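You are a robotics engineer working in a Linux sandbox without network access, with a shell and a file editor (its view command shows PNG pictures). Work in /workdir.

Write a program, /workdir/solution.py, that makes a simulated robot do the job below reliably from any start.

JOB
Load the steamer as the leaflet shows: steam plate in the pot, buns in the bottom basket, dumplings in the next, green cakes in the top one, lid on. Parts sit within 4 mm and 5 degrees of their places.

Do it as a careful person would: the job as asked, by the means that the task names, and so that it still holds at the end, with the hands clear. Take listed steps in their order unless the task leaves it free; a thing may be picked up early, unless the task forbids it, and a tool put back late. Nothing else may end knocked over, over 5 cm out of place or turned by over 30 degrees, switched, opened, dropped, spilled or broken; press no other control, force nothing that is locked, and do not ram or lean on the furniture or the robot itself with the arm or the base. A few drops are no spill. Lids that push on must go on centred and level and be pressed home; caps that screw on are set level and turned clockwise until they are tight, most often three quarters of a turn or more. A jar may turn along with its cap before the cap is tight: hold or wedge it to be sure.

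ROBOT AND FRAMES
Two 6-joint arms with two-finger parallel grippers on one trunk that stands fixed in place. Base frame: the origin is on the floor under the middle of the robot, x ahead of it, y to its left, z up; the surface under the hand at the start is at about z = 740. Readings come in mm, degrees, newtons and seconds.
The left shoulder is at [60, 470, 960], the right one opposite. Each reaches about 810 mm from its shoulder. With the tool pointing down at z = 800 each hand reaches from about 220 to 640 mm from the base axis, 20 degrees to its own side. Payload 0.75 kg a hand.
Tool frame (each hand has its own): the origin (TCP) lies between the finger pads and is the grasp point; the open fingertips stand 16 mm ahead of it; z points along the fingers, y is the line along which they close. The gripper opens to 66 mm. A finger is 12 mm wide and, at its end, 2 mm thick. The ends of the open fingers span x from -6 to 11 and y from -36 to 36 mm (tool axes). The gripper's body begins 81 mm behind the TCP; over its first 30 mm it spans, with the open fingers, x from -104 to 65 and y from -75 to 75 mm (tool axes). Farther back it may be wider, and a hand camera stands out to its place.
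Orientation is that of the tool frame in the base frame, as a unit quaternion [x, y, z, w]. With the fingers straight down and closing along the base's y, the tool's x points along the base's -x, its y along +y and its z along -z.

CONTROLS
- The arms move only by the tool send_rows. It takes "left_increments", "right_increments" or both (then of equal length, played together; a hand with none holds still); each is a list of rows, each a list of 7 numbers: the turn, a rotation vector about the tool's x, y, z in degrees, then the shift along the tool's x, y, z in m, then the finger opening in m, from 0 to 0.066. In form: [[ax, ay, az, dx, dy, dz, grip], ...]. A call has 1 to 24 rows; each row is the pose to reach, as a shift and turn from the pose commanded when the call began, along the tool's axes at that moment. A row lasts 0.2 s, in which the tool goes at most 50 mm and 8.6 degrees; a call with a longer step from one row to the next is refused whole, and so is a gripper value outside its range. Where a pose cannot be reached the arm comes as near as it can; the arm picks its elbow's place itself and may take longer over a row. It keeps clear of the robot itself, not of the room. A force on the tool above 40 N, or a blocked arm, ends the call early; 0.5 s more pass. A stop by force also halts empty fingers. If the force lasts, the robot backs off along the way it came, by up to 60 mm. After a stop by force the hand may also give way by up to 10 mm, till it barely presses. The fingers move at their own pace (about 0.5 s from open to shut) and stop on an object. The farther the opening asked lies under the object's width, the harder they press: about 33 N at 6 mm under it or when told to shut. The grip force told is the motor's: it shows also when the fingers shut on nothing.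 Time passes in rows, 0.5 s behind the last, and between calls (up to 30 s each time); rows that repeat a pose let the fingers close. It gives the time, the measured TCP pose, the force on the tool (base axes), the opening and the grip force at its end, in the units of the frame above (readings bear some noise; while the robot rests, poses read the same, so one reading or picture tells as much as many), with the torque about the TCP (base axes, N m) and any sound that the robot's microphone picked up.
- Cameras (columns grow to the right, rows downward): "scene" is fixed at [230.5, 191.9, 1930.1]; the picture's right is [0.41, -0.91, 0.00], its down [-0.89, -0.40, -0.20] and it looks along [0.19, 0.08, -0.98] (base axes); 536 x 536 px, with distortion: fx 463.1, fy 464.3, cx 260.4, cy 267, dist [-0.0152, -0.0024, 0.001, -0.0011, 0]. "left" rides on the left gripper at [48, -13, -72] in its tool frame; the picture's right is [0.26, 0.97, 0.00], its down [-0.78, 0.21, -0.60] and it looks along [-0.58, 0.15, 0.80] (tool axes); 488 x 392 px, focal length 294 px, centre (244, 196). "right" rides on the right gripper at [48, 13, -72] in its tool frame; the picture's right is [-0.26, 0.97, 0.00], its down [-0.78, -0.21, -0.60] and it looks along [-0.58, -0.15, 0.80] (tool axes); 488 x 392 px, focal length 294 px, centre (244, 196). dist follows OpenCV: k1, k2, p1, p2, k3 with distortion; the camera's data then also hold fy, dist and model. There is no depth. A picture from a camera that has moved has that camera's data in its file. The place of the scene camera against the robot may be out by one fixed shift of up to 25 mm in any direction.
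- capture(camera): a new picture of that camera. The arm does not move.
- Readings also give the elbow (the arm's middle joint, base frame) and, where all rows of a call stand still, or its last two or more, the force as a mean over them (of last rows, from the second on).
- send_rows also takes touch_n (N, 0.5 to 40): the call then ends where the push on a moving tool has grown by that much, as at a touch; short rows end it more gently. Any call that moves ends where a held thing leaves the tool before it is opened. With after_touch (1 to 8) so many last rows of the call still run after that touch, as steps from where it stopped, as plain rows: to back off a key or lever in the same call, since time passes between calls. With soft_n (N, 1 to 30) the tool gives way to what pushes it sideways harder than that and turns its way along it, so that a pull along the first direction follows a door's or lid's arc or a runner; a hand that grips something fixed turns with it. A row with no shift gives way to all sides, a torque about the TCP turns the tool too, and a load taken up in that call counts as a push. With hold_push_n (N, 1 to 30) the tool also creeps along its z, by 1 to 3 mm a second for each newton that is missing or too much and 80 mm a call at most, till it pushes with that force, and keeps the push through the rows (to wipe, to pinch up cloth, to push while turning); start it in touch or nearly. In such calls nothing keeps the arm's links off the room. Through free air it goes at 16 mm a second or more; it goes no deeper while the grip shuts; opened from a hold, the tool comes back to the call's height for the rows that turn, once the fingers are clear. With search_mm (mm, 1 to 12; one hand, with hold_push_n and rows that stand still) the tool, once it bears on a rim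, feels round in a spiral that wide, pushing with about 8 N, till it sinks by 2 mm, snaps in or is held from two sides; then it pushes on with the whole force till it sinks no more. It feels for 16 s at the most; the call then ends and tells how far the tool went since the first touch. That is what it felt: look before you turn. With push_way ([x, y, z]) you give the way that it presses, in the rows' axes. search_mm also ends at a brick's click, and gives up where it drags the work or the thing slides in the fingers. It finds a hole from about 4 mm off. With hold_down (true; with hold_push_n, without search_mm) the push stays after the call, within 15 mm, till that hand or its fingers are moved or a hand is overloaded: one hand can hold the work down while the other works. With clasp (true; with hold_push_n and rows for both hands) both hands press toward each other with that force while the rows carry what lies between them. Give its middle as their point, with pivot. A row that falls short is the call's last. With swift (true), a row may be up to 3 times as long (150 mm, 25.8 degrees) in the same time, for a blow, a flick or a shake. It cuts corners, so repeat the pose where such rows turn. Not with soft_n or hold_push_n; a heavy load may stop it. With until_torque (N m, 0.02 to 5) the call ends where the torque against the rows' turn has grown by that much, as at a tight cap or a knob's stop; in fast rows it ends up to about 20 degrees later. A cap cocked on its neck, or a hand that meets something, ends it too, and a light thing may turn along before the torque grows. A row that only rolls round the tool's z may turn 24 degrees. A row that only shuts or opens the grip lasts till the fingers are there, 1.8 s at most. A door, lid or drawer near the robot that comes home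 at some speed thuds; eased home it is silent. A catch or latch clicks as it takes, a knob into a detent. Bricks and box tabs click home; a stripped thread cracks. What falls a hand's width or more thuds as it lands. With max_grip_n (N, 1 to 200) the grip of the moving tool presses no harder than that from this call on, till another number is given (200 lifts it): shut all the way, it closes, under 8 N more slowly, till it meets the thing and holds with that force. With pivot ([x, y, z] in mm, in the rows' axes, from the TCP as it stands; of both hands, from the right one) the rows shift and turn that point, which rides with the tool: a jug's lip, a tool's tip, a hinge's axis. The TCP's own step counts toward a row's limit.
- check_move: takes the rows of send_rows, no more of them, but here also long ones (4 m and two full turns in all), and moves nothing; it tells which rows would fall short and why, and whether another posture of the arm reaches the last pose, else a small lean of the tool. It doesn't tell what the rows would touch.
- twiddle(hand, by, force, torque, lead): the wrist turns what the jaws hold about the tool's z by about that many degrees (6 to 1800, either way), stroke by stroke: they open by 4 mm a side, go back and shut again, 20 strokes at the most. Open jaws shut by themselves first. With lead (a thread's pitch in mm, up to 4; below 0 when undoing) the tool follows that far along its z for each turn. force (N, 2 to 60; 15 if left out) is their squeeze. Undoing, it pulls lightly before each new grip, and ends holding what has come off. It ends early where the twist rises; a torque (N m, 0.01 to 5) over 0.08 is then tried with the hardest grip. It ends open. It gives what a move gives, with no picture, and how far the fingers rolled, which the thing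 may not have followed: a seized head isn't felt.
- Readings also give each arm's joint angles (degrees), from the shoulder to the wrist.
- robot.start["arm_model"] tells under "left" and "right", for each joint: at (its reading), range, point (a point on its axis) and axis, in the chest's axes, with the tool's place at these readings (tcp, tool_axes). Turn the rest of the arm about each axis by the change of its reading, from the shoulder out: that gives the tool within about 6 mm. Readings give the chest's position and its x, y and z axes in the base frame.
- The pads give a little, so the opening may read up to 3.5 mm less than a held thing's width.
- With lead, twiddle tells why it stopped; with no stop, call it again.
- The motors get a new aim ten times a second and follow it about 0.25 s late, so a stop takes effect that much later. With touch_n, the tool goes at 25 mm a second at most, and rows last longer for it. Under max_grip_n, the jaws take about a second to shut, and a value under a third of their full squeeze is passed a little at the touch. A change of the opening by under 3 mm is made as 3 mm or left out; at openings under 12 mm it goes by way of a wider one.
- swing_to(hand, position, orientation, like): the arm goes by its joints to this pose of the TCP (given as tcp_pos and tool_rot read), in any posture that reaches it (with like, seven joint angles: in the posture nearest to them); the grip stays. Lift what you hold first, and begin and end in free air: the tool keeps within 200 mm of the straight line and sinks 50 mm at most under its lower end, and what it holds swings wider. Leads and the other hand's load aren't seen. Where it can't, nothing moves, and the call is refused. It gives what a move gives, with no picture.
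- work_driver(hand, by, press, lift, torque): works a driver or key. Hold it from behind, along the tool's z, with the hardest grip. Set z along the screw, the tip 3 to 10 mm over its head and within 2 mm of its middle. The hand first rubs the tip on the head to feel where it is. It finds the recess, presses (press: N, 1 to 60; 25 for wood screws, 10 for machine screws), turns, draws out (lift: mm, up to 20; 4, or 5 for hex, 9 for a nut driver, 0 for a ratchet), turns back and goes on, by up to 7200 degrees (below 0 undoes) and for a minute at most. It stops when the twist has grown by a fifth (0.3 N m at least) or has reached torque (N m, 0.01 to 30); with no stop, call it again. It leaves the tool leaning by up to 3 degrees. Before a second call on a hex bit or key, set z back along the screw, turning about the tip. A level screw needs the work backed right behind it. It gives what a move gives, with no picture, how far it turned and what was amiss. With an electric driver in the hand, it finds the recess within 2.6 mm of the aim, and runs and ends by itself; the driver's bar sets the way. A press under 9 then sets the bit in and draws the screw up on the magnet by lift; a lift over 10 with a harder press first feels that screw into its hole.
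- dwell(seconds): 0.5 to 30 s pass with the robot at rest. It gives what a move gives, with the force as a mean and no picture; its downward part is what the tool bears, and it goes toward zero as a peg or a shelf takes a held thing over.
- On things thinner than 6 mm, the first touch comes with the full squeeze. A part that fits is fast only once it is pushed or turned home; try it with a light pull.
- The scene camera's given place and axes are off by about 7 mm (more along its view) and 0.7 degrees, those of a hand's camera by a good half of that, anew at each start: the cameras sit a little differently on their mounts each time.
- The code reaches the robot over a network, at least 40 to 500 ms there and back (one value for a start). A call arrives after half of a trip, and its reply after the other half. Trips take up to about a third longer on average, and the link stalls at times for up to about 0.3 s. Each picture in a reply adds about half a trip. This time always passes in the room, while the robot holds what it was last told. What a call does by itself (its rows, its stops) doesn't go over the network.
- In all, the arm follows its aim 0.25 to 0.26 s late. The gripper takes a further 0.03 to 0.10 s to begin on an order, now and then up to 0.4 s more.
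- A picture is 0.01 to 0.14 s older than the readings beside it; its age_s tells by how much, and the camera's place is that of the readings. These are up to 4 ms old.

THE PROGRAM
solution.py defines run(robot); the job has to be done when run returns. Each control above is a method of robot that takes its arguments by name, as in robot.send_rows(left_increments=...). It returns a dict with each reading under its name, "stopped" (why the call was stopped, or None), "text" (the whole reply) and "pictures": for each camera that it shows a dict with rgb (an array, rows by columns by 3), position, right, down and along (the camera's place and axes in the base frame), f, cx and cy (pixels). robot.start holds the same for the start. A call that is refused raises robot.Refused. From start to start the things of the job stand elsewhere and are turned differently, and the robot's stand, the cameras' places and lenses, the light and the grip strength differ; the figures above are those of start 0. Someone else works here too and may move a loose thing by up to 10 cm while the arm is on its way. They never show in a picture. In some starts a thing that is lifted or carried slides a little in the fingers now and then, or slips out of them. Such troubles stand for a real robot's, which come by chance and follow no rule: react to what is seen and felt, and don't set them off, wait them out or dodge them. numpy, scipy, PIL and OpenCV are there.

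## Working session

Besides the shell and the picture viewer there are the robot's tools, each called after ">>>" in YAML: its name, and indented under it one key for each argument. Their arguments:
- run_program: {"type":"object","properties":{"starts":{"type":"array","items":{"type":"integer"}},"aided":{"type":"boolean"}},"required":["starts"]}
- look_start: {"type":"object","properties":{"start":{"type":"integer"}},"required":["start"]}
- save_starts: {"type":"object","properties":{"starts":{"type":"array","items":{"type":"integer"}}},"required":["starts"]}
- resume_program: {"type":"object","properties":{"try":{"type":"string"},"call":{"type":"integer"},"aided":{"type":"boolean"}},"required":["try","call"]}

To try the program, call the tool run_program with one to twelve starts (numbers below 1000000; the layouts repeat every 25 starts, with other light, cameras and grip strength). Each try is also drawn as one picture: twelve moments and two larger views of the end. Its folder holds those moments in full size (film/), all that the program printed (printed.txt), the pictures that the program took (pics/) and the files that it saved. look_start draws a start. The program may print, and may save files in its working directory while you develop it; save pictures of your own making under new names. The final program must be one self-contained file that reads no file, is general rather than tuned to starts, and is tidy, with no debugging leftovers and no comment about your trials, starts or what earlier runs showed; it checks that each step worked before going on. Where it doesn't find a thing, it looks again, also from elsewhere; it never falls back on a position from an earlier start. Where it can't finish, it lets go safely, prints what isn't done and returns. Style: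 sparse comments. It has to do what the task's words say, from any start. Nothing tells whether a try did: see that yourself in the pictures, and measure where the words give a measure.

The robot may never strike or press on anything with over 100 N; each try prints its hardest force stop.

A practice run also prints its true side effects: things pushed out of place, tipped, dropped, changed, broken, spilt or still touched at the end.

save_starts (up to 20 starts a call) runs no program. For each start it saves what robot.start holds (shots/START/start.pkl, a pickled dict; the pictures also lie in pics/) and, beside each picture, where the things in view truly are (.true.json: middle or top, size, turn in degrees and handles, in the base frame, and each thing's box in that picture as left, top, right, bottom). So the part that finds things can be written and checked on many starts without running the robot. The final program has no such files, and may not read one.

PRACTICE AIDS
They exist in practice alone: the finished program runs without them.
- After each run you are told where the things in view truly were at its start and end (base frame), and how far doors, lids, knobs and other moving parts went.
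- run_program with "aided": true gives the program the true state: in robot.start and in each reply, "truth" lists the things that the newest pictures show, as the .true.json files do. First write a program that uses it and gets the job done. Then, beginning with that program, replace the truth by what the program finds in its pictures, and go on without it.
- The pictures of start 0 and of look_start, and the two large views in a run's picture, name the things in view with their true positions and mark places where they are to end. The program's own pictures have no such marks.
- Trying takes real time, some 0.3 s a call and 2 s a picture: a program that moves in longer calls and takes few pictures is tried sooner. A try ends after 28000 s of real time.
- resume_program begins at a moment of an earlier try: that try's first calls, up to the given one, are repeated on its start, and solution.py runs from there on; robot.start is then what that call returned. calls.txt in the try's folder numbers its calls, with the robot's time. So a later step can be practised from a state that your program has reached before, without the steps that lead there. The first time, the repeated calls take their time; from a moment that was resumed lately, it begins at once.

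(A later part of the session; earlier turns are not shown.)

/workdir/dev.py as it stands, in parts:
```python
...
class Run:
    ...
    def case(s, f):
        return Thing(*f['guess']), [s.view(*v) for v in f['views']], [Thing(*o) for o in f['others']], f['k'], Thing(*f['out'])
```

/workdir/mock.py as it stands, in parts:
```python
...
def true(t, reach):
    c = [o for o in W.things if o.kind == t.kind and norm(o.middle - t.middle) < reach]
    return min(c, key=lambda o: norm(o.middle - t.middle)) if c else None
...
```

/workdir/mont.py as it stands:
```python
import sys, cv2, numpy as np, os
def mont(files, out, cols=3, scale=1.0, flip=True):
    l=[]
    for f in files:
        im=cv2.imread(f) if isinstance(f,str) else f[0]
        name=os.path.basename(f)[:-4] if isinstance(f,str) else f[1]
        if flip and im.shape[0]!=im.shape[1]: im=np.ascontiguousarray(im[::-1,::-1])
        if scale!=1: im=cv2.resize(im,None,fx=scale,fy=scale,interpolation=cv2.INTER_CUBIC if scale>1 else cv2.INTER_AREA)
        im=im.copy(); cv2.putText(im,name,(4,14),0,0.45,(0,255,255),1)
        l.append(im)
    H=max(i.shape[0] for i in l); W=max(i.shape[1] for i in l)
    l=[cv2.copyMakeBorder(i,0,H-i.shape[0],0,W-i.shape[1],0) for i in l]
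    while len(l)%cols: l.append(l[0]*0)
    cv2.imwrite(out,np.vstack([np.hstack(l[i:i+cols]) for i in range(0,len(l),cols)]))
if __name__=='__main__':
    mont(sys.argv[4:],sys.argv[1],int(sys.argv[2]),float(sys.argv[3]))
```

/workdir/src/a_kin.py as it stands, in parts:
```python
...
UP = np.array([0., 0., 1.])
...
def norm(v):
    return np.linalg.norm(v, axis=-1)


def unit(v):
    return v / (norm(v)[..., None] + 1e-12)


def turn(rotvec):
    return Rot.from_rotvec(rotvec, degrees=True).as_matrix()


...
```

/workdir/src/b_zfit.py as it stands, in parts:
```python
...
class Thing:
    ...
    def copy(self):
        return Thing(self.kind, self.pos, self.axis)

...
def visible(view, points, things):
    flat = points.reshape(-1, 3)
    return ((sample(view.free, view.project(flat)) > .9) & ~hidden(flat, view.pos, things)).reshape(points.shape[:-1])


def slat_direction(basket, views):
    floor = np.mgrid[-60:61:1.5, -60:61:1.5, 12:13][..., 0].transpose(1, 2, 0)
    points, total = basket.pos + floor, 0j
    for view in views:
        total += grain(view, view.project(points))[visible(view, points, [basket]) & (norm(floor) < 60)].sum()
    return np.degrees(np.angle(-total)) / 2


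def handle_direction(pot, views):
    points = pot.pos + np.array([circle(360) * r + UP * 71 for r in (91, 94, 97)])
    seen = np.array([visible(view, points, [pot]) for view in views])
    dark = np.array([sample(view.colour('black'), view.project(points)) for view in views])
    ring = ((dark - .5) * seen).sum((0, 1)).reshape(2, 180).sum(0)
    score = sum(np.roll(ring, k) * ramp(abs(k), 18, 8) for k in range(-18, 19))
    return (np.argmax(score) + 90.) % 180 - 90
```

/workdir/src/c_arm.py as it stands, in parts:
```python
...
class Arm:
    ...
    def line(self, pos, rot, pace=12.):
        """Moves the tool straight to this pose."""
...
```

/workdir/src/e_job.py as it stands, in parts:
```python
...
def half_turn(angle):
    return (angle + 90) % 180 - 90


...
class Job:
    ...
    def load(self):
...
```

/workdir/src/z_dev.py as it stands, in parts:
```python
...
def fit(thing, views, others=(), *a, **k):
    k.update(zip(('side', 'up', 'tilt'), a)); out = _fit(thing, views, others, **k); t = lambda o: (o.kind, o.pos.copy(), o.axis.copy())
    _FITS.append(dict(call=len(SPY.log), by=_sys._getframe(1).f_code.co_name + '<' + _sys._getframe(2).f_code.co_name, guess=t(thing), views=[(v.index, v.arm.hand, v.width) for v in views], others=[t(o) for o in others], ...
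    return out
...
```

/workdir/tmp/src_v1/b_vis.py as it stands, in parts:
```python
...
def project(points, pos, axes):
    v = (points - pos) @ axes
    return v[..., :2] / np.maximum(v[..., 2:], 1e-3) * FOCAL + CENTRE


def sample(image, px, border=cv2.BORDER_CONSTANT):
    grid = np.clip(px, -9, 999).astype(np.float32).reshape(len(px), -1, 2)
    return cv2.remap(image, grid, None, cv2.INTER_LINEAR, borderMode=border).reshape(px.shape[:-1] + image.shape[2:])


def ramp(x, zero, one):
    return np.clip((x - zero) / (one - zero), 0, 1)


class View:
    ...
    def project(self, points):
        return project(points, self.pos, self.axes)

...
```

```bash
cd /workdir; ls shots | head -40 | tr '\n' ' '; echo; cat > tmp/lay.py <<'E'
import json,glob,numpy as np
rows=[]
for s in range(25):
    f=glob.glob(f'shots/{s}/pics/*scene*.true.json')
    T=json.load(open(f[0]))
    T=T if isinstance(T,list) else T.get('things',T)
    pot=[t for t in T if 'pot' in t['name']]
    if not pot: print(s,'nopot',[t['name'] for t in T]); continue
    p=np.array(pot[0]['centre'][:2]); d=np.hypot(*(p-[60,470]))
    u=(np.array([60,470])-p)/d
    o=[(t['name'].split()[-1],np.array(t['centre'][:2])-p) for t in T if t is not pot[0] and np.hypot(*(np.array(t['centre'][:2])-p))<260]
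    rows.append((d,s,p,pot[0].get('yaw'),' '.join('%s(%d,%d)'%(n[:4],*v) for n,v in o)))
for r in sorted(rows,key=lambda r:r[0]): print('%2d d=%d'%(r[1],r[0]),r[2],r[3],r[4])
E
python3 tmp/lay.py
```

```text
0 1 10 11 12 13 14 15 16 17 18 19 2 20 21 22 23 24 3 4 5 6 7 8 9 
 7 d=505 [515. 250.] -30.0 bask(41,249) bun(-241,18) bun(-153,21) bun(-153,-58) dump(-153,-129) dump(-119,-210)
 9 d=505 [515. 250.] -30.0 bask(41,221) bun(-231,21) bun(-153,21) bun(-229,-67) bun(-153,-58) dump(-153,-129) dump(-165,-188)
12 d=505 [515. 250.] -30.0 bask(26,213) bun(-231,21) bun(-153,21) bun(-153,-58) dump(-153,-129)
 1 d=529 [515. 200.] -30.0 bask(38,227) bun(-153,21) bun(-153,-58) dump(-153,-129)
14 d=529 [515. 200.] -30.0 bask(9,222) bun(-157,-185) bun(-153,21) bun(-231,-58) bun(-153,-58)
19 d=529 [515. 200.] -30.0 bask(5,205) bun(-231,21) bun(-153,21) bun(-153,-58) dump(-172,-151)
21 d=529 [515. 200.] -30.0 bask(5,205) bun(-231,21) bun(-153,21) bun(-231,-58) bun(-153,-58)
 0 d=532 [565. 300.] -30.0 bask(16,215) bun(-246,15) bun(-153,21) bun(-231,-58) bun(-153,-58) dump(-133,-187)
 2 d=532 [565. 300.] -30.0 bask(54,240) bun(-237,28) bun(-159,26) bun(-238,-51) bun(-160,-53) dump(-162,-124)
15 d=532 [565. 300.] -30.0 bask(101,229) bun(-257,29) bun(-153,21) bun(-231,-58) bun(-153,-58) bask(-140,191)
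11 d=550 [565. 250.] -30.0 bask(5,205) bun(-163,27) bun(-238,-55) bun(-160,-52) dump(-157,-123)
20 d=556 [515. 150.] -30.0 bask(55,242) bun(-231,21) bun(-153,21) bun(-153,-58) dump(-153,-129) dump(-153,-200)
22 d=556 [515. 150.] -30.0 bask(27,213) bun(-231,21) bun(-153,21) bun(-231,-58) bun(-153,-58) dump(-153,-129) dump(-153,-200)
 4 d=572 [565. 200.] -30.0 bask(30,233) bun(-231,21) bun(-153,21) bun(-231,-58) bun(-153,-58) dump(-153,-129) dump(-153,-200)
24 d=572 [565. 200.] -30.0 bask(5,205) bun(-231,21) bun(-153,21) bun(-153,-58) dump(-99,-176)
 8 d=597 [615. 250.] -30.0 bask(21,228) bun(-249,16) bun(-153,21) bun(-153,-58) dump(-153,-129)
23 d=597 [615. 249.] -26.0 bask(26,245) bun(-231,22) bun(-153,22) bun(-231,-57) bun(-153,-57) dump(-162,-149)
 6 d=597 [565. 150.] -30.0 bask(5,205) bun(-237,21) bun(-159,22) bun(-158,-57) dump(-156,-128)
18 d=597 [565. 150.] -30.0 bask(25,224) bun(-231,21) bun(-153,21) bun(-181,-111)
13 d=601 [627. 270.] 177.0 bask(14,226) bun(-249,7) bun(-171,8) bun(-249,-72) bun(-171,-71) dump(-170,-142)
 5 d=617 [615. 200.] -30.0 bask(22,211) bun(-231,21) bun(-153,21) bun(-231,-58) bun(-153,-58)
16 d=626 [565. 100.] -30.0 bask(63,235) bun(-239,27) bun(-153,21) bun(-153,-58) dump(-153,-129) dump(-153,-200)
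17 d=626 [565. 100.] -29.0 bask(24,216) bun(-231,21) bun(-153,21) bun(-231,-58) bun(-153,-58) dump(-153,-129) dump(-123,-201)
 3 d=640 [615. 150.] -30.0 bask(41,229) bun(-249,15) bun(-171,16) bun(-248,-64) bun(-170,-63) dump(-168,-134)
10 d=640 [615. 150.] -30.0 bask(37,226) bun(-223,-121) bun(-158,38) bun(-159,-41) dump(-130,-175)
```

```bash
cd /workdir; for s in 0 4 6 18 23 17 10; do echo "== $s: $(grep -E 'TRANSFER|  put ' tmp/mock_$s.txt | awk '/TRANSFER/{k=$4; z=$0} / put /{printf "%s:%d ", substr(k,1,3), $3}')"; done; echo; grep -v '   follow\|   route' runs/014_start3/notes.txt | grep -E 'TRANSFER|SEATED| put |down|failed|plan' | cut -c1-170 | sed -n 1,60p
```

```text
== 0: dum:0 pla:1 pla:2 bas:0 bun:4 bun:11 bun:13 bun:19 bas:0 bas:0 dum:2 dum:12 dum:12 dum:12 dum:0 dum:15 bas:0 cak:5 cak:15 cak:13 cak:0 cak:14 cak:0 cak:18 lid:0 
== 4: dum:0 dum:0 pla:0 pla:3 bas:0 bun:4 bun:12 bun:12 bun:15 bun:17 bas:0 dum:1 dum:11 dum:12 dum:20 dum:0 dum:22 bas:0 cak:5 cak:0 cak:16 cak:0 cak:23 cak:0 cak:26 cak:0 cak:22 lid:0 lid:0 
== 6: bun:0 dum:0 pla:0 pla:3 bas:0 bas:0 bun:4 bun:11 bun:24 bun:26 bas:0 dum:1 dum:12 dum:16 dum:0 dum:17 dum:0 dum:20 bas:0 cak:5 cak:21 cak:27 cak:0 cak:37 cak:0 cak:29 lid:0 
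== 18: bun:0 pla:1 pla:3 bas:0 bun:4 bun:11 bun:24 bun:22 bas:0 dum:2 dum:10 dum:14 dum:0 dum:14 dum:0 dum:17 bas:0 cak:5 cak:0 cak:21 cak:0 cak:22 cak:0 cak:27 cak:0 cak:29 lid:0 
== 23: dum:0 pla:0 pla:3 bas:0 bun:4 bun:4 bun:16 bun:25 bun:27 bas:0 bas:0 dum:1 dum:11 dum:14 dum:18 dum:0 dum:19 bas:0 cak:5 cak:0 cak:21 cak:0 cak:28 cak:0 cak:39 cak:0 cak:28 lid:0 
== 17: dum:1 dum:0 pla:0 pla:3 bas:0 bun:4 bun:69 bun:36 bun:27 bas:1 dum:2 dum:14 dum:23 dum:33 dum:0 dum:23 bas:1 bas:1 cak:0 cak:6 cak:0 cak:26 cak:0 cak:44 cak:0 cak:57 cak:0 cak:32 lid:0 lid:1 
== 10: dum:0 dum:0 pla:0 pla:4 bas:1 bas:0 bun:5 bun:64 bun:38 bun:33 bun:35 bas:1 bas:1 dum:2 dum:15 dum:30 dum:33 dum:0 dum:25 bas:1 bas:1 cak:7 cak:0 cak:31 cak:0 cak:62 cak:0 cak:59 cak:0 cak:35 lid:1 lid:0 

78   plan left plate grasp 0 yaw 0.00 cost inf inf
78 TRANSFER right dumpling [440.5 -85.  746.9] [510.  36. 740.] 0.00
78   plan right dumpling grasp 7 yaw 90.00 cost 2.80 3.59
82   plan right dumpling grasp 7 yaw 90.00 cost 2.72 3.52
91   put 1.25
96   down [-0.6  0.6 -0.9] 0.27
98 TRANSFER left dumpling [375.4 -40.7 747.1] [378. 228. 740.] 0.00
98   plan left dumpling grasp 3 yaw 300.00 cost 0.96 1.43
103   plan left dumpling grasp 3 yaw 300.00 cost 0.91 1.38
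112   put 0.42
117   down [-0.1 -4.6  0.5] 2.92
119 TRANSFER right plate [ 602.6 -251.1  739.6] [366. -84. 748.] 0.00
119   plan right plate grasp 2 yaw 30.00 cost 5.16 5.52
122   plan right plate grasp 2 yaw 20.00 cost 5.10 5.46
132   put 0.14
137   down [0.6 1.  1.1] 0.32
139   plan left plate grasp 5 yaw 300.00 cost 7.50 11.62
139 TRANSFER left plate [366. -84. 748.] [607.8 152.8 816.5] 0.00
139   plan left plate grasp 5 yaw 300.00 cost 7.50 11.62
144   plan left plate grasp 5 yaw 290.00 cost 7.48 11.60
153   put 1.44
160   down [ 0.4 -0.4 -0.5] 0.33
171 SEATED plate [ 1.1 -0.5 -0. ] pot [ 1.1 -0.5] 0.49 0.00
171   plan left basket grasp 7 yaw 280.00 cost 1.65 2.18
171 TRANSFER left basket [648.8 381.4 741.7] [607.8 152.8 832.5] 0.00
171   plan left basket grasp 7 yaw 280.00 cost 1.65 2.18
173   plan left basket grasp 7 yaw 280.00 cost 1.66 2.16
183   put 0.70
190   down [-0.1 -0.5 -0.7] 0.17
200 SEATED basket [0.1 1.5 0.1] pot [0.1 1.5] 0.43 0.09
200   plan left bun grasp 8 yaw 90.00 cost 6.57 11.45
200 TRANSFER left bun [359.2 165.9 747.5] [647.8 162.8 844.6] 0.00
200   plan left bun grasp 8 yaw 90.00 cost 6.57 11.45
202   plan left bun grasp 8 yaw 80.00 cost 5.45 10.33
211   put 4.88
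219   down [0.9 0.9 3.9] 0.26
225   plan left bun grasp 8 yaw 20.00 cost 8.05 12.77
225 TRANSFER left bun [646.4 167.2 846. ] [647.6 163.  844.7] 0.00
225   plan left bun grasp 8 yaw 20.00 cost 8.05 12.77
227   plan left bun grasp 8 yaw 20.00 cost 6.21 10.92
236   put 15.54
246   down [ 2.1 -1.9  2.4] 0.49
252   plan left bun grasp 8 yaw 70.00 cost 5.42 75.62
252 TRANSFER left bun [436.  168.2 748.8] [617.6 112.4 844.4] 0.00
252   plan left bun grasp 8 yaw 70.00 cost 5.42 75.62
255   plan left bun grasp 8 yaw 70.00 cost 4.96 75.17
264   put 61.74
271   down [1.3 0.5 2.5] 0.50
277   plan left bun grasp 8 yaw 10.00 cost 35.26 108.72
277 TRANSFER left bun [651.  163.7 847.1] [647.1 160.5 844.7] 0.00
277   plan left bun grasp 8 yaw 10.00 cost 35.26 108.72
279   plan left bun grasp 8 yaw 10.00 cost 37.23 116.52
288   put 14.14
295   down [ 3.2 -1.   5.3] 0.39
301   plan left bun grasp 8 yaw 280.00 cost 54.55 128.94
301 TRANSFER left bun [618.  114.4 846.7] [618.1 111.7 844.6] 0.00
301   plan left bun grasp 8 yaw 280.00 cost 54.55 128.94
303   plan left bun grasp 8 yaw 280.00 cost 59.65 141.14
313   put 39.49
323   down [ 1.  -3.5  1.6] 0.44
```

```bash
cd /workdir; cat > tmp/sl.py <<'E'
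import sys; sys.path.insert(0,'/workdir')
from dev import *
def radon(basket, views):
    floor = np.mgrid[-60:61:1., -60:61:1., 13:14][..., 0].transpose(1, 2, 0)
    points, angles, total = basket.pos + floor, np.arange(-90, 90, .5), 0
    for view in views:
        seen = (visible(view, points, [basket]) & (norm(floor) < 62)).astype(np.float32)
        light = np.sqrt(sample(view.image, view.project(points)).mean(2))
        fine = (light - cv2.GaussianBlur(light * seen, (0, 0), 5) / (cv2.GaussianBlur(seen, (0, 0), 5) + 1e-3))[seen > 0]
        across = floor[seen > 0][:, :2] @ np.array([-np.sin(np.radians(angles)), np.cos(np.radians(angles))])
        total = total + np.array([(np.bincount((a / 2 + 40).astype(int), fine) ** 2).sum() for a in across.T])
    return angles[np.argmax(total)]
def spectral(basket, views):
    floor = np.mgrid[-60:61:1.5, -60:61:1.5, 13:14][..., 0].transpose(1, 2, 0)
    points, power = basket.pos + floor, 0
    for view in views:
        seen = visible(view, points, [basket]) * ramp(norm(floor), 64, 50)
        light = np.sqrt(sample(view.image, view.project(points)).mean(2))
        power = power + abs(np.fft.rfft2((light - (light * seen).sum() / (seen.sum() + 1)) * seen, (1024, 1024))) ** 2
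    k = np.fft.fftfreq(1024, 1.5)[:, None] + 1j * np.fft.rfftfreq(1024, 1.5)
    peak = k.flat[np.argmax(power * (abs(k) > 1 / 25))]
    return (np.degrees(np.angle(peak))) % 180 - 90, 1 / abs(peak)
ims = []
for run in sys.argv[1:]:
    R = Run(run); pot0 = None
    for f in R.fits:
        if f['by'] == 'refit<measure' and f['guess'][0] in ('basket', 'pot'):
            g, views, others, k, out = R.case(f)
            T = [t for v in views for t in R.log[v.index][2]['truth']]
            pots = [t for t in T if 'pot' in t['name']]
            if g.kind == 'pot':
                print(run, 'POT true', pots[0]['yaw'], 'meas', handle_direction(out, views), [handle_direction(out, [v]) for v in views], out.pos[:2] - pots[0]['centre'][:2]); continue
            b = min([t for t in T if 'basket' in t['name']], key=lambda t: norm(np.array(t['centre']) - out.middle))
            h = lambda a: round(float(half_turn(a - b['yaw'])), 1)
            print(f['call'], 'z', int(out.pos[2]), 'true', b['yaw'], 'old', h(slat_direction(out, views)), [h(slat_direction(out, [v])) for v in views], 'spec', h(spectral(out, views)[0]), [h(spectral(out, [v])[0]) for v in views], round(spectral(out, views)[1], 1))
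            if len(ims) < 4 and run == sys.argv[1]:
                floor = np.mgrid[-80:81:.7, -80:81:.7, 13:14][..., 0].transpose(1, 2, 0)
                ims += [sample(v.rgb, v.project(out.pos + floor))[..., ::-1] for v in views]
cv2.imwrite('tmp/sl.png', np.hstack(ims))
E
python3 tmp/sl.py runs/014_start14 runs/014_start1 runs/014_start3 runs/014_start0 runs/014_start17
```

```text
runs/014_start14 POT true -30.0 meas -29.0 [np.float64(-27.0), np.float64(-29.0), np.float64(-34.0), np.float64(60.0)] [-2.32  3.11]
183 z 830 true 150.0 old -3.3 [-3.0, -1.8, -5.1, -2.9] spec 0.3 [0.3, 0.3, 0.8, 0.3] 15.5
210 z 830 true 155.0 old -2.8 [-3.9, -2.4, -2.5, -2.1] spec 0.5 [0.5, 0.5, 0.3, 0.5] 15.5
334 z 875 true -28.0 old -3.4 [-2.9, -1.9, -4.1, -5.9] spec 0.9 [0.9, 0.9, 0.9, 1.2] 15.5
530 z 920 true -30.0 old -3.8 [-4.0, -5.2, -5.0, -1.7] spec -0.5 [-0.2, -0.2, 0.3, 0.0] 15.6
559 z 920 true -26.0 old -2.1 [-5.6, -2.2, -1.6, 6.5] spec 0.7 [0.2, 0.2, 0.7, -0.3] 15.6
runs/014_start1 POT true -30.0 meas -28.0 [np.float64(-26.0), np.float64(-28.0), np.float64(-33.0), np.float64(53.0)] [0.5  6.55]
201 z 830 true -30.0 old -0.9 [-2.1, -0.8, -0.6, 0.1] spec 0.3 [0.3, 0.3, 0.0, 0.3] 15.5
232 z 831 true -23.0 old -1.2 [-0.7, 0.2, -3.3, -1.0] spec 1.1 [1.1, 0.9, 0.9, 1.1] 15.5
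263 z 831 true -29.0 old -1.6 [-0.5, -0.2, -4.0, -1.8] spec 0.6 [0.6, 0.6, 0.6, 0.6] 15.5
407 z 875 true -28.0 old -0.4 [-1.0, -1.0, -0.1, 1.1] spec 0.1 [0.4, 0.1, 0.1, 1.2] 15.6
625 z 921 true 153.0 old -2.0 [-0.2, -2.0, -4.7, -1.1] spec 0.4 [0.4, -0.1, 0.2, 0.4] 15.6
runs/014_start3 POT true -30.0 meas -32.0 [np.float64(-28.0), np.float64(-33.0), np.float64(-4.0), np.float64(-32.0)] [-7.22  2.83]
200 z 832 true 152.0 old -4.1 [-2.6, -5.2, -5.6, -3.8] spec 0.1 [0.1, 0.1, 1.2, -0.1] 15.6
575 z 877 true 154.0 old -1.9 [-2.8, -2.1, -4.5, 3.1] spec 0.2 [0.2, 0.7, 1.9, -1.9] 15.5
607 z 877 true 144.0 old -1.1 [-2.0, -2.2, -1.9, 5.3] spec 0.5 [0.5, 1.0, 0.0, 0.1] 15.6
639 z 877 true 151.0 old -1.6 [-2.7, -2.2, -3.5, 4.6] spec 0.3 [0.3, 0.3, 1.1, -1.0] 15.7
671 z 877 true 142.0 old -1.7 [-2.9, -2.5, -1.9, 4.5] spec -0.4 [-0.4, 0.1, -0.9, -1.3] 15.6
703 z 877 true 155.0 old -2.3 [-3.4, -2.7, -5.5, 5.4] spec -0.3 [-0.3, -0.3, 0.6, -1.8] 15.6
735 z 877 true 150.0 old -2.4 [-3.5, -3.0, -4.1, 4.6] spec -0.5 [-0.5, 0.0, 0.0, -1.3] 15.6
764 z 877 true 154.0 old -2.1 [-3.3, -2.2, -4.9, 4.6] spec 0.2 [0.2, 0.7, 1.4, -0.8] 15.5
973 z 922 true 150.0 old -2.2 [-2.3, -2.3, -1.9, -60.0] spec 0.3 [-0.5, 0.3, 0.8, -60.0] 15.5
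1004 z 922 true 148.0 old -2.6 [-2.4, -3.1, -2.4, -58.0] spec -0.6 [-1.0, -0.2, -0.1, -58.0] 15.6
1063 z 922 true 151.0 old -2.0 [-1.7, -2.6, -1.8, -61.0] spec 0.6 [-0.2, 0.6, 1.1, -61.0] 15.5
1091 z 922 true 143.0 old -1.7 [-1.2, -2.3, -1.6, -53.0] spec 0.2 [-0.2, 0.2, 0.7, -53.0] 15.6
1120 z 922 true 148.0 old -2.1 [-2.0, -2.6, -1.7, -58.0] spec 0.2 [0.2, 0.2, 0.7, -58.0] 15.5
1177 z 922 true 145.0 old -2.1 [-1.5, -2.7, -2.1, -55.0] spec -0.1 [-0.1, -0.1, 0.3, -55.0] 15.5
1207 z 922 true 150.0 old -2.4 [-2.0, -2.9, -2.3, -60.0] spec -0.5 [-0.5, -0.2, 0.8, -60.0] 15.6
runs/014_start0 POT true -30.0 meas -30.0 [np.float64(-26.0), np.float64(-30.0), np.float64(-32.0), np.float64(-64.0)] [-5.85  5.73]
177 z 831 true 152.0 old -1.4 [-1.2, -0.7, -1.3, -2.1] spec 0.1 [0.1, 0.1, 0.1, 0.1] 15.6
324 z 876 true -30.0 old -1.3 [-2.4, -1.2, -1.1, 1.4] spec -0.2 [-0.2, -0.2, 0.0, 0.0] 15.4
572 z 921 true 154.0 old -1.1 [-3.4, -2.1, -0.2, 3.1] spec 0.2 [0.5, 0.2, 0.2, 0.2] 15.5
602 z 921 true 151.0 old -2.9 [-3.1, -1.4, -3.3, -5.7] spec 0.6 [0.6, 0.9, 0.6, 0.6] 15.5
runs/014_start17 POT true -29.0 meas -31.0 [np.float64(-28.0), np.float64(-32.0), np.float64(-3.0), np.float64(-32.0)] [ 3.24 -0.23]
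204 z 830 true -32.0 old -2.2 [-5.5, -2.8, 4.1, -0.4] spec -0.1 [0.2, -0.1, -1.2, 0.2] 15.7
236 z 830 true -29.0 old -2.3 [-5.8, -3.0, 4.0, -0.5] spec -0.2 [-0.2, -0.2, -1.6, -0.2] 15.6
473 z 875 true -25.0 old -3.3 [-6.2, -2.6, 3.7, -6.1] spec -0.8 [-0.8, -0.8, -1.3, 0.3] 15.5
505 z 875 true -33.0 old -1.9 [-4.7, -1.7, 7.3, -5.0] spec -0.0 [-0.0, -0.4, -1.9, 0.9] 15.5
537 z 875 true -26.0 old -3.2 [-5.6, -2.6, 2.5, -5.7] spec -0.6 [-0.6, -0.6, -0.6, -0.0] 15.6
567 z 875 true -31.0 old -3.3 [-5.8, -2.9, 4.2, -6.9] spec -0.8 [-0.8, -0.8, -2.9, 0.7] 15.5
598 z 875 true -27.0 old -3.5 [-5.8, -3.1, 3.2, -6.6] spec -0.9 [-0.9, -0.9, -1.8, -0.3] 15.6
627 z 875 true -30.0 old -2.7 [-5.1, -2.2, 3.7, -5.7] spec 0.0 [0.0, -0.5, -0.4, 0.0] 15.7
659 z 875 true -27.0 old -3.3 [-5.6, -2.7, 2.6, -6.3] spec -0.9 [-0.9, -0.9, -1.8, 1.0] 15.6
689 z 875 true -30.0 old -3.0 [-5.6, -2.4, 4.0, -6.2] spec -0.5 [-0.5, -0.5, -2.5, 0.5] 15.6
718 z 875 true -28.0 old -2.6 [-5.1, -2.1, 4.3, -5.7] spec 0.1 [0.1, -0.4, -0.5, 0.7] 15.6/workdir/tmp/sl.py:22: RuntimeWarning: divide by zero encountered in scalar divide
  return (np.degrees(np.angle(peak))) % 180 - 90, 1 / abs(peak)
```

```bash
cd /workdir; cat > tmp/ha.py <<'E'
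import sys; sys.path.insert(0,'/workdir')
from dev import *
rows = []
for run in sys.argv[1:]:
    R = Run(run)
    for f in R.fits:
        if f['by'] == 'refit<measure' and f['guess'][0] == 'pot':
            g, views, others, k, out = R.case(f)
            floor = np.mgrid[-120:121:1., -120:121:1., 71:72][..., 0].transpose(1, 2, 0)[::-1, ::-1]
            rows.append(np.hstack([np.clip(sample(v.rgb, v.project(out.pos + floor))[..., ::-1] * 1.4, 0, 255).astype(np.uint8) for v in views] + [cv2.resize(views[0].rgb[::-1, ::-1, ::-1], (300, 241))]))
            print([(v.pos - out.pos).round().tolist() for v in views])
cv2.imwrite('tmp/ha.png', np.vstack(rows))
E
python3 tmp/ha.py runs/014_start14 runs/014_start1 runs/014_start3 runs/014_start0
```

```text
[[-86.0, -11.0, 277.0], [-187.0, -11.0, 203.0], [-82.0, 118.0, 246.0], [32.0, 82.0, 277.0]]
[[-84.0, -14.0, 278.0], [-189.0, -12.0, 205.0], [-81.0, 116.0, 247.0], [32.0, 78.0, 278.0]]
[[-146.0, -15.0, 252.0], [-89.0, 118.0, 250.0], [-18.0, 194.0, 204.0], [-127.0, 189.0, 146.0]]
[[-86.0, -15.0, 281.0], [-178.0, -63.0, 208.0], [-58.0, -131.0, 252.0], [56.0, -67.0, 279.0]]
```

View /workdir/tmp/ha.png

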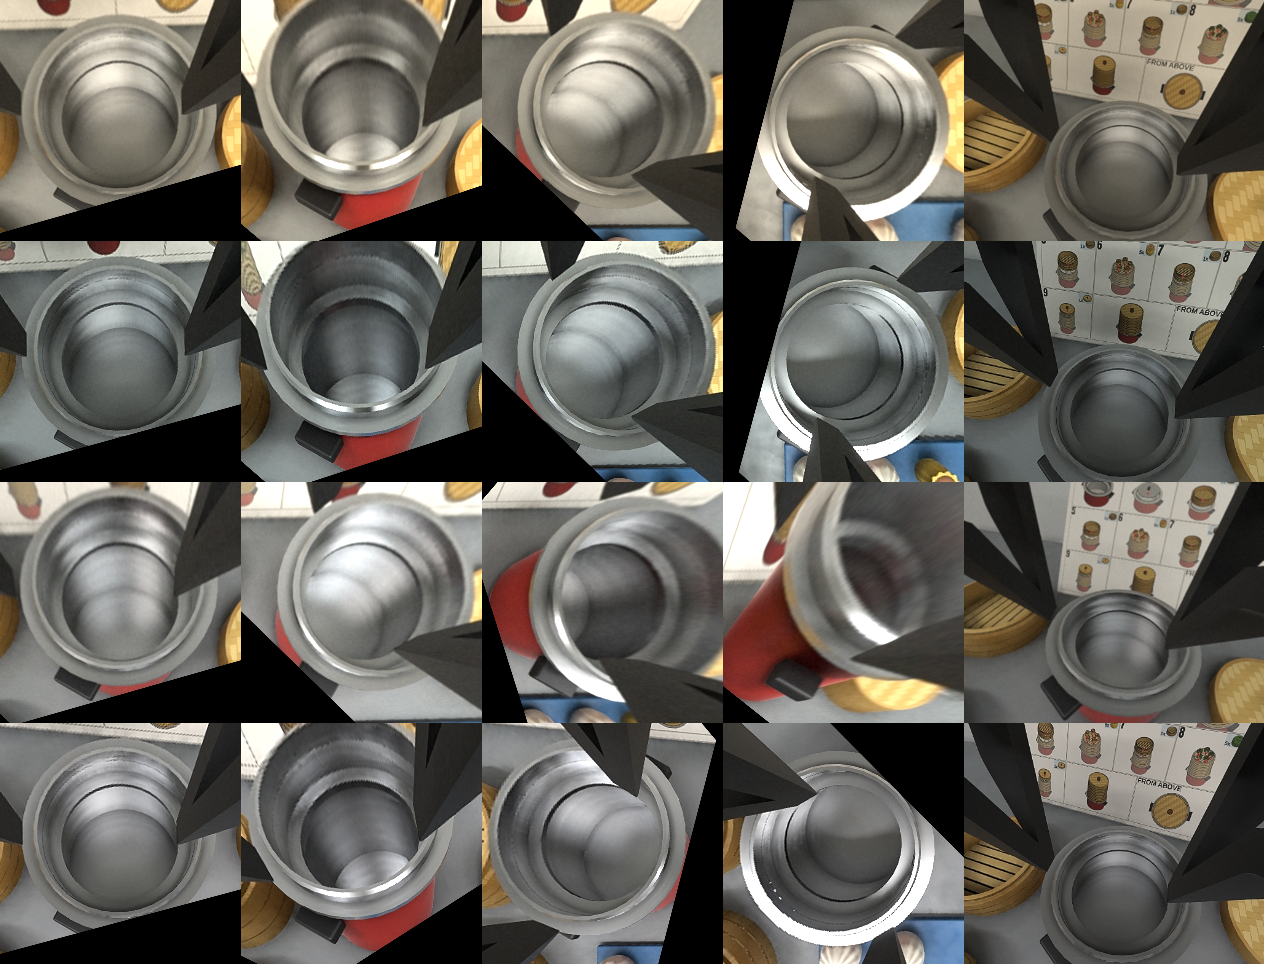

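```bash
cd /workdir; grep -n 'TRANSFER left lid' runs/014_start14/notes.txt | head -3; awk '/TRANSFER left lid/{c++} c==1' runs/014_start14/notes.txt | cut -c1-150 | head -40; grep -E 'thing|board' runs/014_start14/notes.txt | cut -c1-200 | head -30 | grep -E 'lid|pot|board|leaflet'; grep -A3 board runs/014_start14/notes.txt | head
```

```text
1175:798 TRANSFER left lid [513.9  -3.3 739.8] [512.6 203.2 965.2] 0.00
1215:826 TRANSFER left lid [515.2  -4.3 740.4] [512.6 203.2 965.2] 0.00
1255:853 TRANSFER left lid [521.   -6.4 740.4] [512.6 203.2 965.2] 0.00
798 TRANSFER left lid [513.9  -3.3 739.8] [512.6 203.2 965.2] 0.00
798   plan left lid grasp 6 yaw 320.00 cost 6.94 6.94
798    route 0 0 0.00 [325. 122.]
799    follow left 11 [ 0.5 -0.6  0.3] [ 0.   0.1 -0.2 -0.  -0.   0. ] 65.70 [ 0.   0.2 -0.3 -0.   0.1  0.1]
800   refit lid [513.7  -1.5 763.4] [-0.4  1.7  0.6] tilt 0.36 match 0.77 140
800   plan left lid grasp 6 yaw 320.00 cost 6.94 6.94
800    route 0 0 0.00 [45.  18.1]
801    follow left 12 [0.3 0.2 2.9] [-0.  -0.4  0.4  0.2 -0.2 -0.5] 65.70 [ 0.   0.  -0.2  0.   0.1 -0. ]
802   refit lid [517.3  -5.8 755.2] [ 3.6 -4.3 -8.1] tilt 0.58 match 0.74 157
802   plan left lid grasp 6 yaw 320.00 cost 6.99 6.99
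802    route 0 0 0.00 [17.6 23.9]
803    follow left 2 [-0.8 -0.3  1.4] [-0.1 -0.2  0.1 -0.1  0.1  0.3] 65.70 [-0.  -0.  -0.1  0.   0.1  0. ]
804   refit lid [517.2  -5.5 756. ] [-0.1  0.3  0.8] tilt 0.51 match 0.75 151
804   refit lid [517.2  -5.5 755.7] [ 0.1 -0.  -0.4] tilt 0.46 match 0.69 310
807    follow left 5 [ 0.8 -2.1  5.1] [-0.  -0.3 -0.2 -0.3 -0.   0.4] 44.60 [-0.  -0.1 -0.2 -0.1  0.1  0.1]
809 grasped lid 24.80 [-4.2 -1.1 -3.7]
810   load [-3.5  0.4 -1.9] axis [ 0.1  0.  -0. ] match 0.67 70 24.80
811    follow left 6 [ 0.4  1.1 -5.4] [ 0.   0.7 -0.5  0.3  0.3 -0.3] 24.80 [-0.   0.1 -0.3  0.   0.2  0. ]
812   load [-3.8  0.6 -1.8] axis [ 0.1  0.1 -0. ] match 0.69 69 24.80
812   put 0.00
812    route 18 0 17.28 [27.3 43.2]
812 failed: no clear way for the left arm
812    route 0 0 0.00 [27.3 28.5]
813    follow left 2 [-2.2  1.4 -3.6] [ 0.  -0.1  0.7 -0.3 -0.1  0.3] 24.70 [-0.   0.  -0.2 -0.1  0.1  0.1]
814    follow left 7 [-0.6  0.3  0.5] [-0.1 -0.3  0.4  0.2 -0.2 -0.3] 24.70 [-0.  -0.1 -0.   0.   0.1  0. ]
816    follow left 8 [-0.  -1.1  1.3] [-0.1 -0.1  0.  -0.  -0.2 -0. ] 38.70 [-0.  -0.1 -0.  -0.   0.   0. ]
816 SEARCH lid [518.3  -7.5 740. ]
816    route 0 0 0.00 [35.1 38. ]
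817    follow left 6 [-0.1  0.4  0.3] [-0.  -0.  -0.   0.1  0.1 -0.1] 65.70 [-0.  -0.1 -0.   0.   0.   0. ]
818    route 0 0 0.00 [37.8 45. ]
819    follow left 14 [-0.1 -0.7 -0.7] [-0.   0.1 -0.1 -0.1 -0.1  0.2] 65.70 [-0.1 -0.  -0.1  0.   0.   0.1]
820 found [515.5  -4.5 763.7] 0.53 0.76 267
820    route 0 0 0.00 [103.  147.4]
821    follow left 11 [-0.1  0.7  1.1] [-0.  -0.3  0.3  0.1 -0.1 -0.2] 65.70 [-0.1 -0.1  0.   0.1 -0.   0. ]
822    route 0 0 0.00 [148.5  83.9]
823    follow left 11 [ 0.8 -1.9  0.3] [-0.   0.4 -0.7 -0.   0.2  0.2] 65.70 [-0.1 -0.  -0.2  0.1  0.1  0.1]
824    route 0 0 0.00 [45. 23.]
825    follow left 12 [-0.8 -0.1 -0.6] [-0.  -0.   0.1 -0.2 -0.1  0. ] 65.70 [-0.1 -0.  -0.1 -0.   0.   0.1]
826 examined [515.4  -4.3 763.4] 0.50 0.77 406
826   plan left lid grasp 6 yaw 320.00 cost 6.93 6.93
69 board (array([322.5,   1.5]), array([[ 6.123234e-17, -1.000000e+00],
69 thing pot [512.7 203.3 788.3] 0.07 0.82 1199 None
69 thing lid [513.4  -1.7 763.6] 0.50 0.76 593 None
69 board (array([322.5,   1.5]), array([[ 6.123234e-17, -1.000000e+00],
       [ 1.000000e+00,  6.123234e-17]]), array([255.,  75.])) leaflet (array([-0.86239466, -0.02982859,  0.50535701]), np.float64(-205.64248726773067), np.float64(257.5523632004637))
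69 thing pot [512.7 203.3 788.3] 0.07 0.82 1199 None
69 thing lid [513.4  -1.7 763.6] 0.50 0.76 593 None
```

```bash
cd /workdir; cat tmp/bask.py; python3 - <<'E'
import pickle
log=pickle.load(open('runs/014_start14/log.pkl','rb'))
for t in log[180][2]['truth'][:20]:
    if 'basket' in t['name'] or 'pot' in t['name']: print(t)
E
grep -v '   follow\|   route' runs/014_start14/notes.txt | awk '/TRANSFER left basket/{c=12} c-->0' | cut -c1-140 | head -40; python3 tmp/bask.py runs/014_start14 2>&1 | head -50
```

```text
import sys,re,pickle,numpy as np
for run in sys.argv[1:]:
    log=pickle.load(open(run+'/log.pkl','rb')); L=open(run+'/notes.txt').read().split('\n'); print('==',run,[l for l in L if re.match(r'\d+ pot ',l)])
    on=False
    for l in L:
        w=l.split()
        if w[1]=='TRANSFER': on=w[2:4]==['left','basket']; ev={}
        if not on: continue
        if w[1]=='grasped': ev['g']=int(w[0])-1; width=w[3]
        if w[1]=='plan': g=int(w[5]); 
        if w[1]=='load': ev['h']=int(w[0])-1; ev.setdefault('l',[]).append(int(w[0])-1)
        if w[1]=='down': ev['d']=int(w[0])-1
        if w[1]=='SEATED':
            def T(i):
                e=log[i][2]; j=max(k for k in range(i+1) if 'left_tcp_pos' in log[k][2]); tcp=np.array(log[j][2]['left_tcp_pos'])
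                b=[t for t in e.get('truth') or [] if 'basket' in t['name']]
                if not b: return None
                t=min(b,key=lambda t:np.linalg.norm((t['centre']-tcp)*[1,1,3])) if i<=ev['d']+1 else max(b,key=lambda t:t['centre'][2])
                x,y,z,w_=log[j][2]['left_tool_rot']; hd=np.degrees(np.arctan2(-2*(x*y-z*w_),1-2*(x*x+z*z)))
                return t,hd
            pot=[t for e in log[:ev['d']] for t in e[2].get('truth') or [] if 'pot' in t['name']][-1]
            def S(i):
                r=T(i)
                if not r: return '-'
                t,hd=r; d=np.array(t['centre'])-pot['centre']
                return '%2d %2d %3d t%d y%2d'%(d[0],d[1],d[2],t['tilt'],(t['yaw']-pot['yaw']+90)%180-90)
            rel=lambda i:(T(i)[0]['yaw']-T(i)[1]) if T(i) else np.nan
            print(ev['g'],'lean%3d s%d w%s'%(g//2*6-18,g%2,width[:4]),'inhand yaw',*['%3.0f'%((rel(i)-rel(ev['g']-2)+90)%180-90) for i in ev['l'][:1]+ev['l'][-1:]],'| hover',S(ev['d']-1),'| down',S(ev['d']),'| open',S(ev['d']+1),'| end',S(int(w[0])-1),'| meas',w[-1]); on=False
{'name': 'steamer pot', 'centre': [515.0, 200.0, 788.0], 'size': [200.0, 177.0, 97.0], 'yaw': -30.0, 'tilt': 0, 'foot_top_z': [740.0, 837.0]}
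{'name': 'bamboo steamer basket', 'centre': [515.0, 201.0, 856.0], 'size': [165.0, 165.0, 52.0], 'yaw': 150.0, 'tilt': 0, 'foot_top_z': [830.0, 882.0]}
{'name': 'bamboo steamer basket', 'centre': [450.0, 636.0, 766.0], 'size': [165.0, 165.0, 52.0], 'yaw': -8.0, 'tilt': 0, 'foot_top_z': [740.0, 792.0]}
{'name': 'bamboo steamer basket', 'centre': [325.0, 395.0, 766.0], 'size': [165.0, 165.0, 52.0], 'yaw': -40.0, 'tilt': 0, 'foot_top_z': [740.0, 792.0]}
154 TRANSFER left basket [521.4 425.3 739.1] [512.7 203.1 829.9] 0.00
154   plan left basket grasp 6 yaw 70.00 cost 1.72 1.83
156   refit basket [520.6 425.1 765.6] [-0.9 -0.2  0.5] tilt 0.43 match 0.84 188
156   plan left basket grasp 6 yaw 70.00 cost 1.72 1.83
158   refit basket [521.3 426.  765.7] [0.6 1.  0.1] tilt 0.80 match 0.87 168
158   refit basket [520.7 425.2 765.8] [-0.5 -0.8  0.2] tilt 0.30 match 0.82 356
162 grasped basket 10.80 [0.7 0.1 0.1]
163   load [-0.2  0.5 -0.3] axis [0.4 1.3 0. ] match 0.77 50 10.80
165   load [-0.3  0.3 -0.2] axis [0.5 1.1 0. ] match 0.74 51 10.80
165   put 0.09
168   load [ 1.7  0.4 -0. ] axis [0.3 1.2 0. ] match 0.81 50 10.80
170   load [ 1.5  0.5 -0.1] axis [0.7 1.2 0. ] match 0.81 50 10.80
183 TRANSFER left basket [512.6 204.2 830.2] [512.7 203.1 829.9] 0.00
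183   plan left basket grasp 6 yaw 350.00 cost 1.51 1.60
185   refit basket [512.6 204.5 856.1] [-0.   0.2 -0.1] tilt 0.41 match 0.88 194
185   plan left basket grasp 6 yaw 350.00 cost 1.51 1.61
187   refit basket [513.3 204.  856.4] [ 0.7 -0.5  0.3] tilt 1.83 match 0.89 173
187   refit basket [512.6 204.4 856.5] [-0.7  0.4  0. ] tilt 0.75 match 0.85 365
191 grasped basket 10.80 [-0.5 -0.3 -2.1]
192   load [-0.   0.6 -1.3] axis [0.9 1.3 0. ] match 0.83 48 10.80
194   load [-0.1  0.6 -1.8] axis [2.  1.3 0.1] match 0.76 49 10.80
194   put 0.06
196   load [-0.3  0.6 -1.6] axis [1.4 1.4 0. ] match 0.77 49 10.80
198   load [ 0.1  0.5 -0.9] axis [1.  1.2 0. ] match 0.78 49 10.80
306 TRANSFER left basket [322.3 397.5 739.7] [512.7 203.1 875.3] 0.00
306   plan left basket grasp 6 yaw 310.00 cost 1.96 2.07
308   refit basket [322.4 397.1 766.5] [ 0.  -0.4  0.8] tilt 0.44 match 0.87 195
308   plan left basket grasp 6 yaw 310.00 cost 1.88 1.97
310   refit basket [322.6 396.7 766.6] [ 0.2 -0.4  0.1] tilt 1.58 match 0.86 174
310   refit basket [322.4 397.1 766.6] [-0.2  0.4  0. ] tilt 0.96 match 0.85 369
315 grasped basket 9.70 [-0.5 -0.7 -0.4]
316   load [ 0.3  0.5 -1.8] axis [0.8 1.1 0. ] match 0.82 45 9.70
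318   load [ 0.3  0.5 -1.5] axis [0.7 1.1 0. ] match 0.81 44 9.70
318   put 0.11
320   load [ 0.3  0.8 -2. ] axis [0.7 1.4 0. ] match 0.81 43 9.70
322   load [ 0.7  0.7 -2.2] axis [0.9 1.3 0. ] match 0.79 44 9.70
501 TRANSFER left basket [446.8 638.8 739.2] [513.1 203.2 920. ] 0.00
501   plan left basket grasp 7 yaw 340.00 cost 1.50 1.59
503   refit basket [446.7 639.2 765.6] [-0.1  0.3  0.4] tilt 0.44 match 0.89 195
503   plan left basket grasp 7 yaw 340.00 cost 1.50 1.59
== runs/014_start14 ['79 pot [512.7 203.1 739.9] -29.00']
161 lean  0 s0 w10.8 inhand yaw  -0  -0 | hover  2 -1  83 t3 y 0 | down -1  1  70 t1 y 0 | open  0  1  68 t0 y 0 | end  0  1  68 t0 y 0 | meas 4.27
190 lean  0 s0 w10.8 inhand yaw   0  -0 | hover  2 -1  84 t2 y 5 | down  0  0  68 t0 y 5 | open  0  0  68 t0 y 5 | end  0  0  68 t0 y 5 | meas 1.23
314 lean  0 s0 w9.70 inhand yaw   0  -1 | hover  1 -1 127 t3 y 3 | down  0  0 116 t2 y 3 | open  1  0 113 t0 y 2 | end  1  0 113 t0 y 2 | meas 2.39
509 lean  0 s1 w9.70 inhand yaw  -3  -2 | hover -1  0 176 t2 y 0 | down -1  1 161 t1 y 0 | open  0  1 158 t0 y 0 | end  0  1 158 t0 y 0 | meas 4.84
537 lean  0 s0 w10.4 inhand yaw  -2  -4 | hover  0 -1 174 t2 y 5 | down -1  0 159 t1 y 4 | open -1  0 158 t0 y 4 | end -1  0 158 t0 y 4 | meas 0.94
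```

```bash
cd /workdir; cat > tmp/ha2.py <<'E'
import sys; sys.path.insert(0,'/workdir')
from dev import *
cases = []
for run in sys.argv[1:]:
    R = Run(run); n = 0
    for f in R.fits:
        if f['by'].startswith('measure') and f['guess'][0] == 'pot' and n < 3:
            n += 1
            g, views, others, k, out = R.case(f)
            T = [t for v in views for t in R.log[v.index][2]['truth'] if 'pot' in t['name']]
            for v in views:
                p = fit(out, [v], others, side=2, up=.5, tilt=.1)
                if p.points > 60 and T: cases.append((run[-2:], v, p, T[0]['yaw'] + 180))
ims = []
for name, v, p, yaw in cases:
    c = p.pos + turn(UP * yaw) @ [92, 0, 69]
    if visible(v, c[None], [p])[0] and unit(v.pos - c)[2] < .93 and len(ims) < 12:
        K = 4; px = v.project(c[None])[0]
        im = cv2.resize(cv2.getRectSubPix(v.rgb[..., ::-1].copy(), (80, 80), tuple(map(float, px))), None, fx=K, fy=K, interpolation=cv2.INTER_CUBIC)
        im = np.clip(im * 1.6, 0, 255).astype(np.uint8)
        B = np.array(list(itertools.product((78, 100), (-17, 17), (64, 73))), float)
        q = (v.project(p.pos + B @ turn(UP * yaw).T) - px + 40) * K
        for a, b in itertools.combinations(range(8), 2):
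            if (B[a] != B[b]).sum() == 1: cv2.line(im, tuple(q[a].astype(int)), tuple(q[b].astype(int)), (0, 255, 255), 1)
        ims.append(im[::-1, ::-1])
ims += [ims[0] * 0] * (12 - len(ims))
cv2.imwrite('tmp/ha.png', np.vstack([np.hstack(ims[i:i + 4]) for i in (0, 4, 8)]))
E
python3 tmp/ha2.py runs/014_start14 runs/014_start3 runs/014_start0
```

```text
(no output)
```

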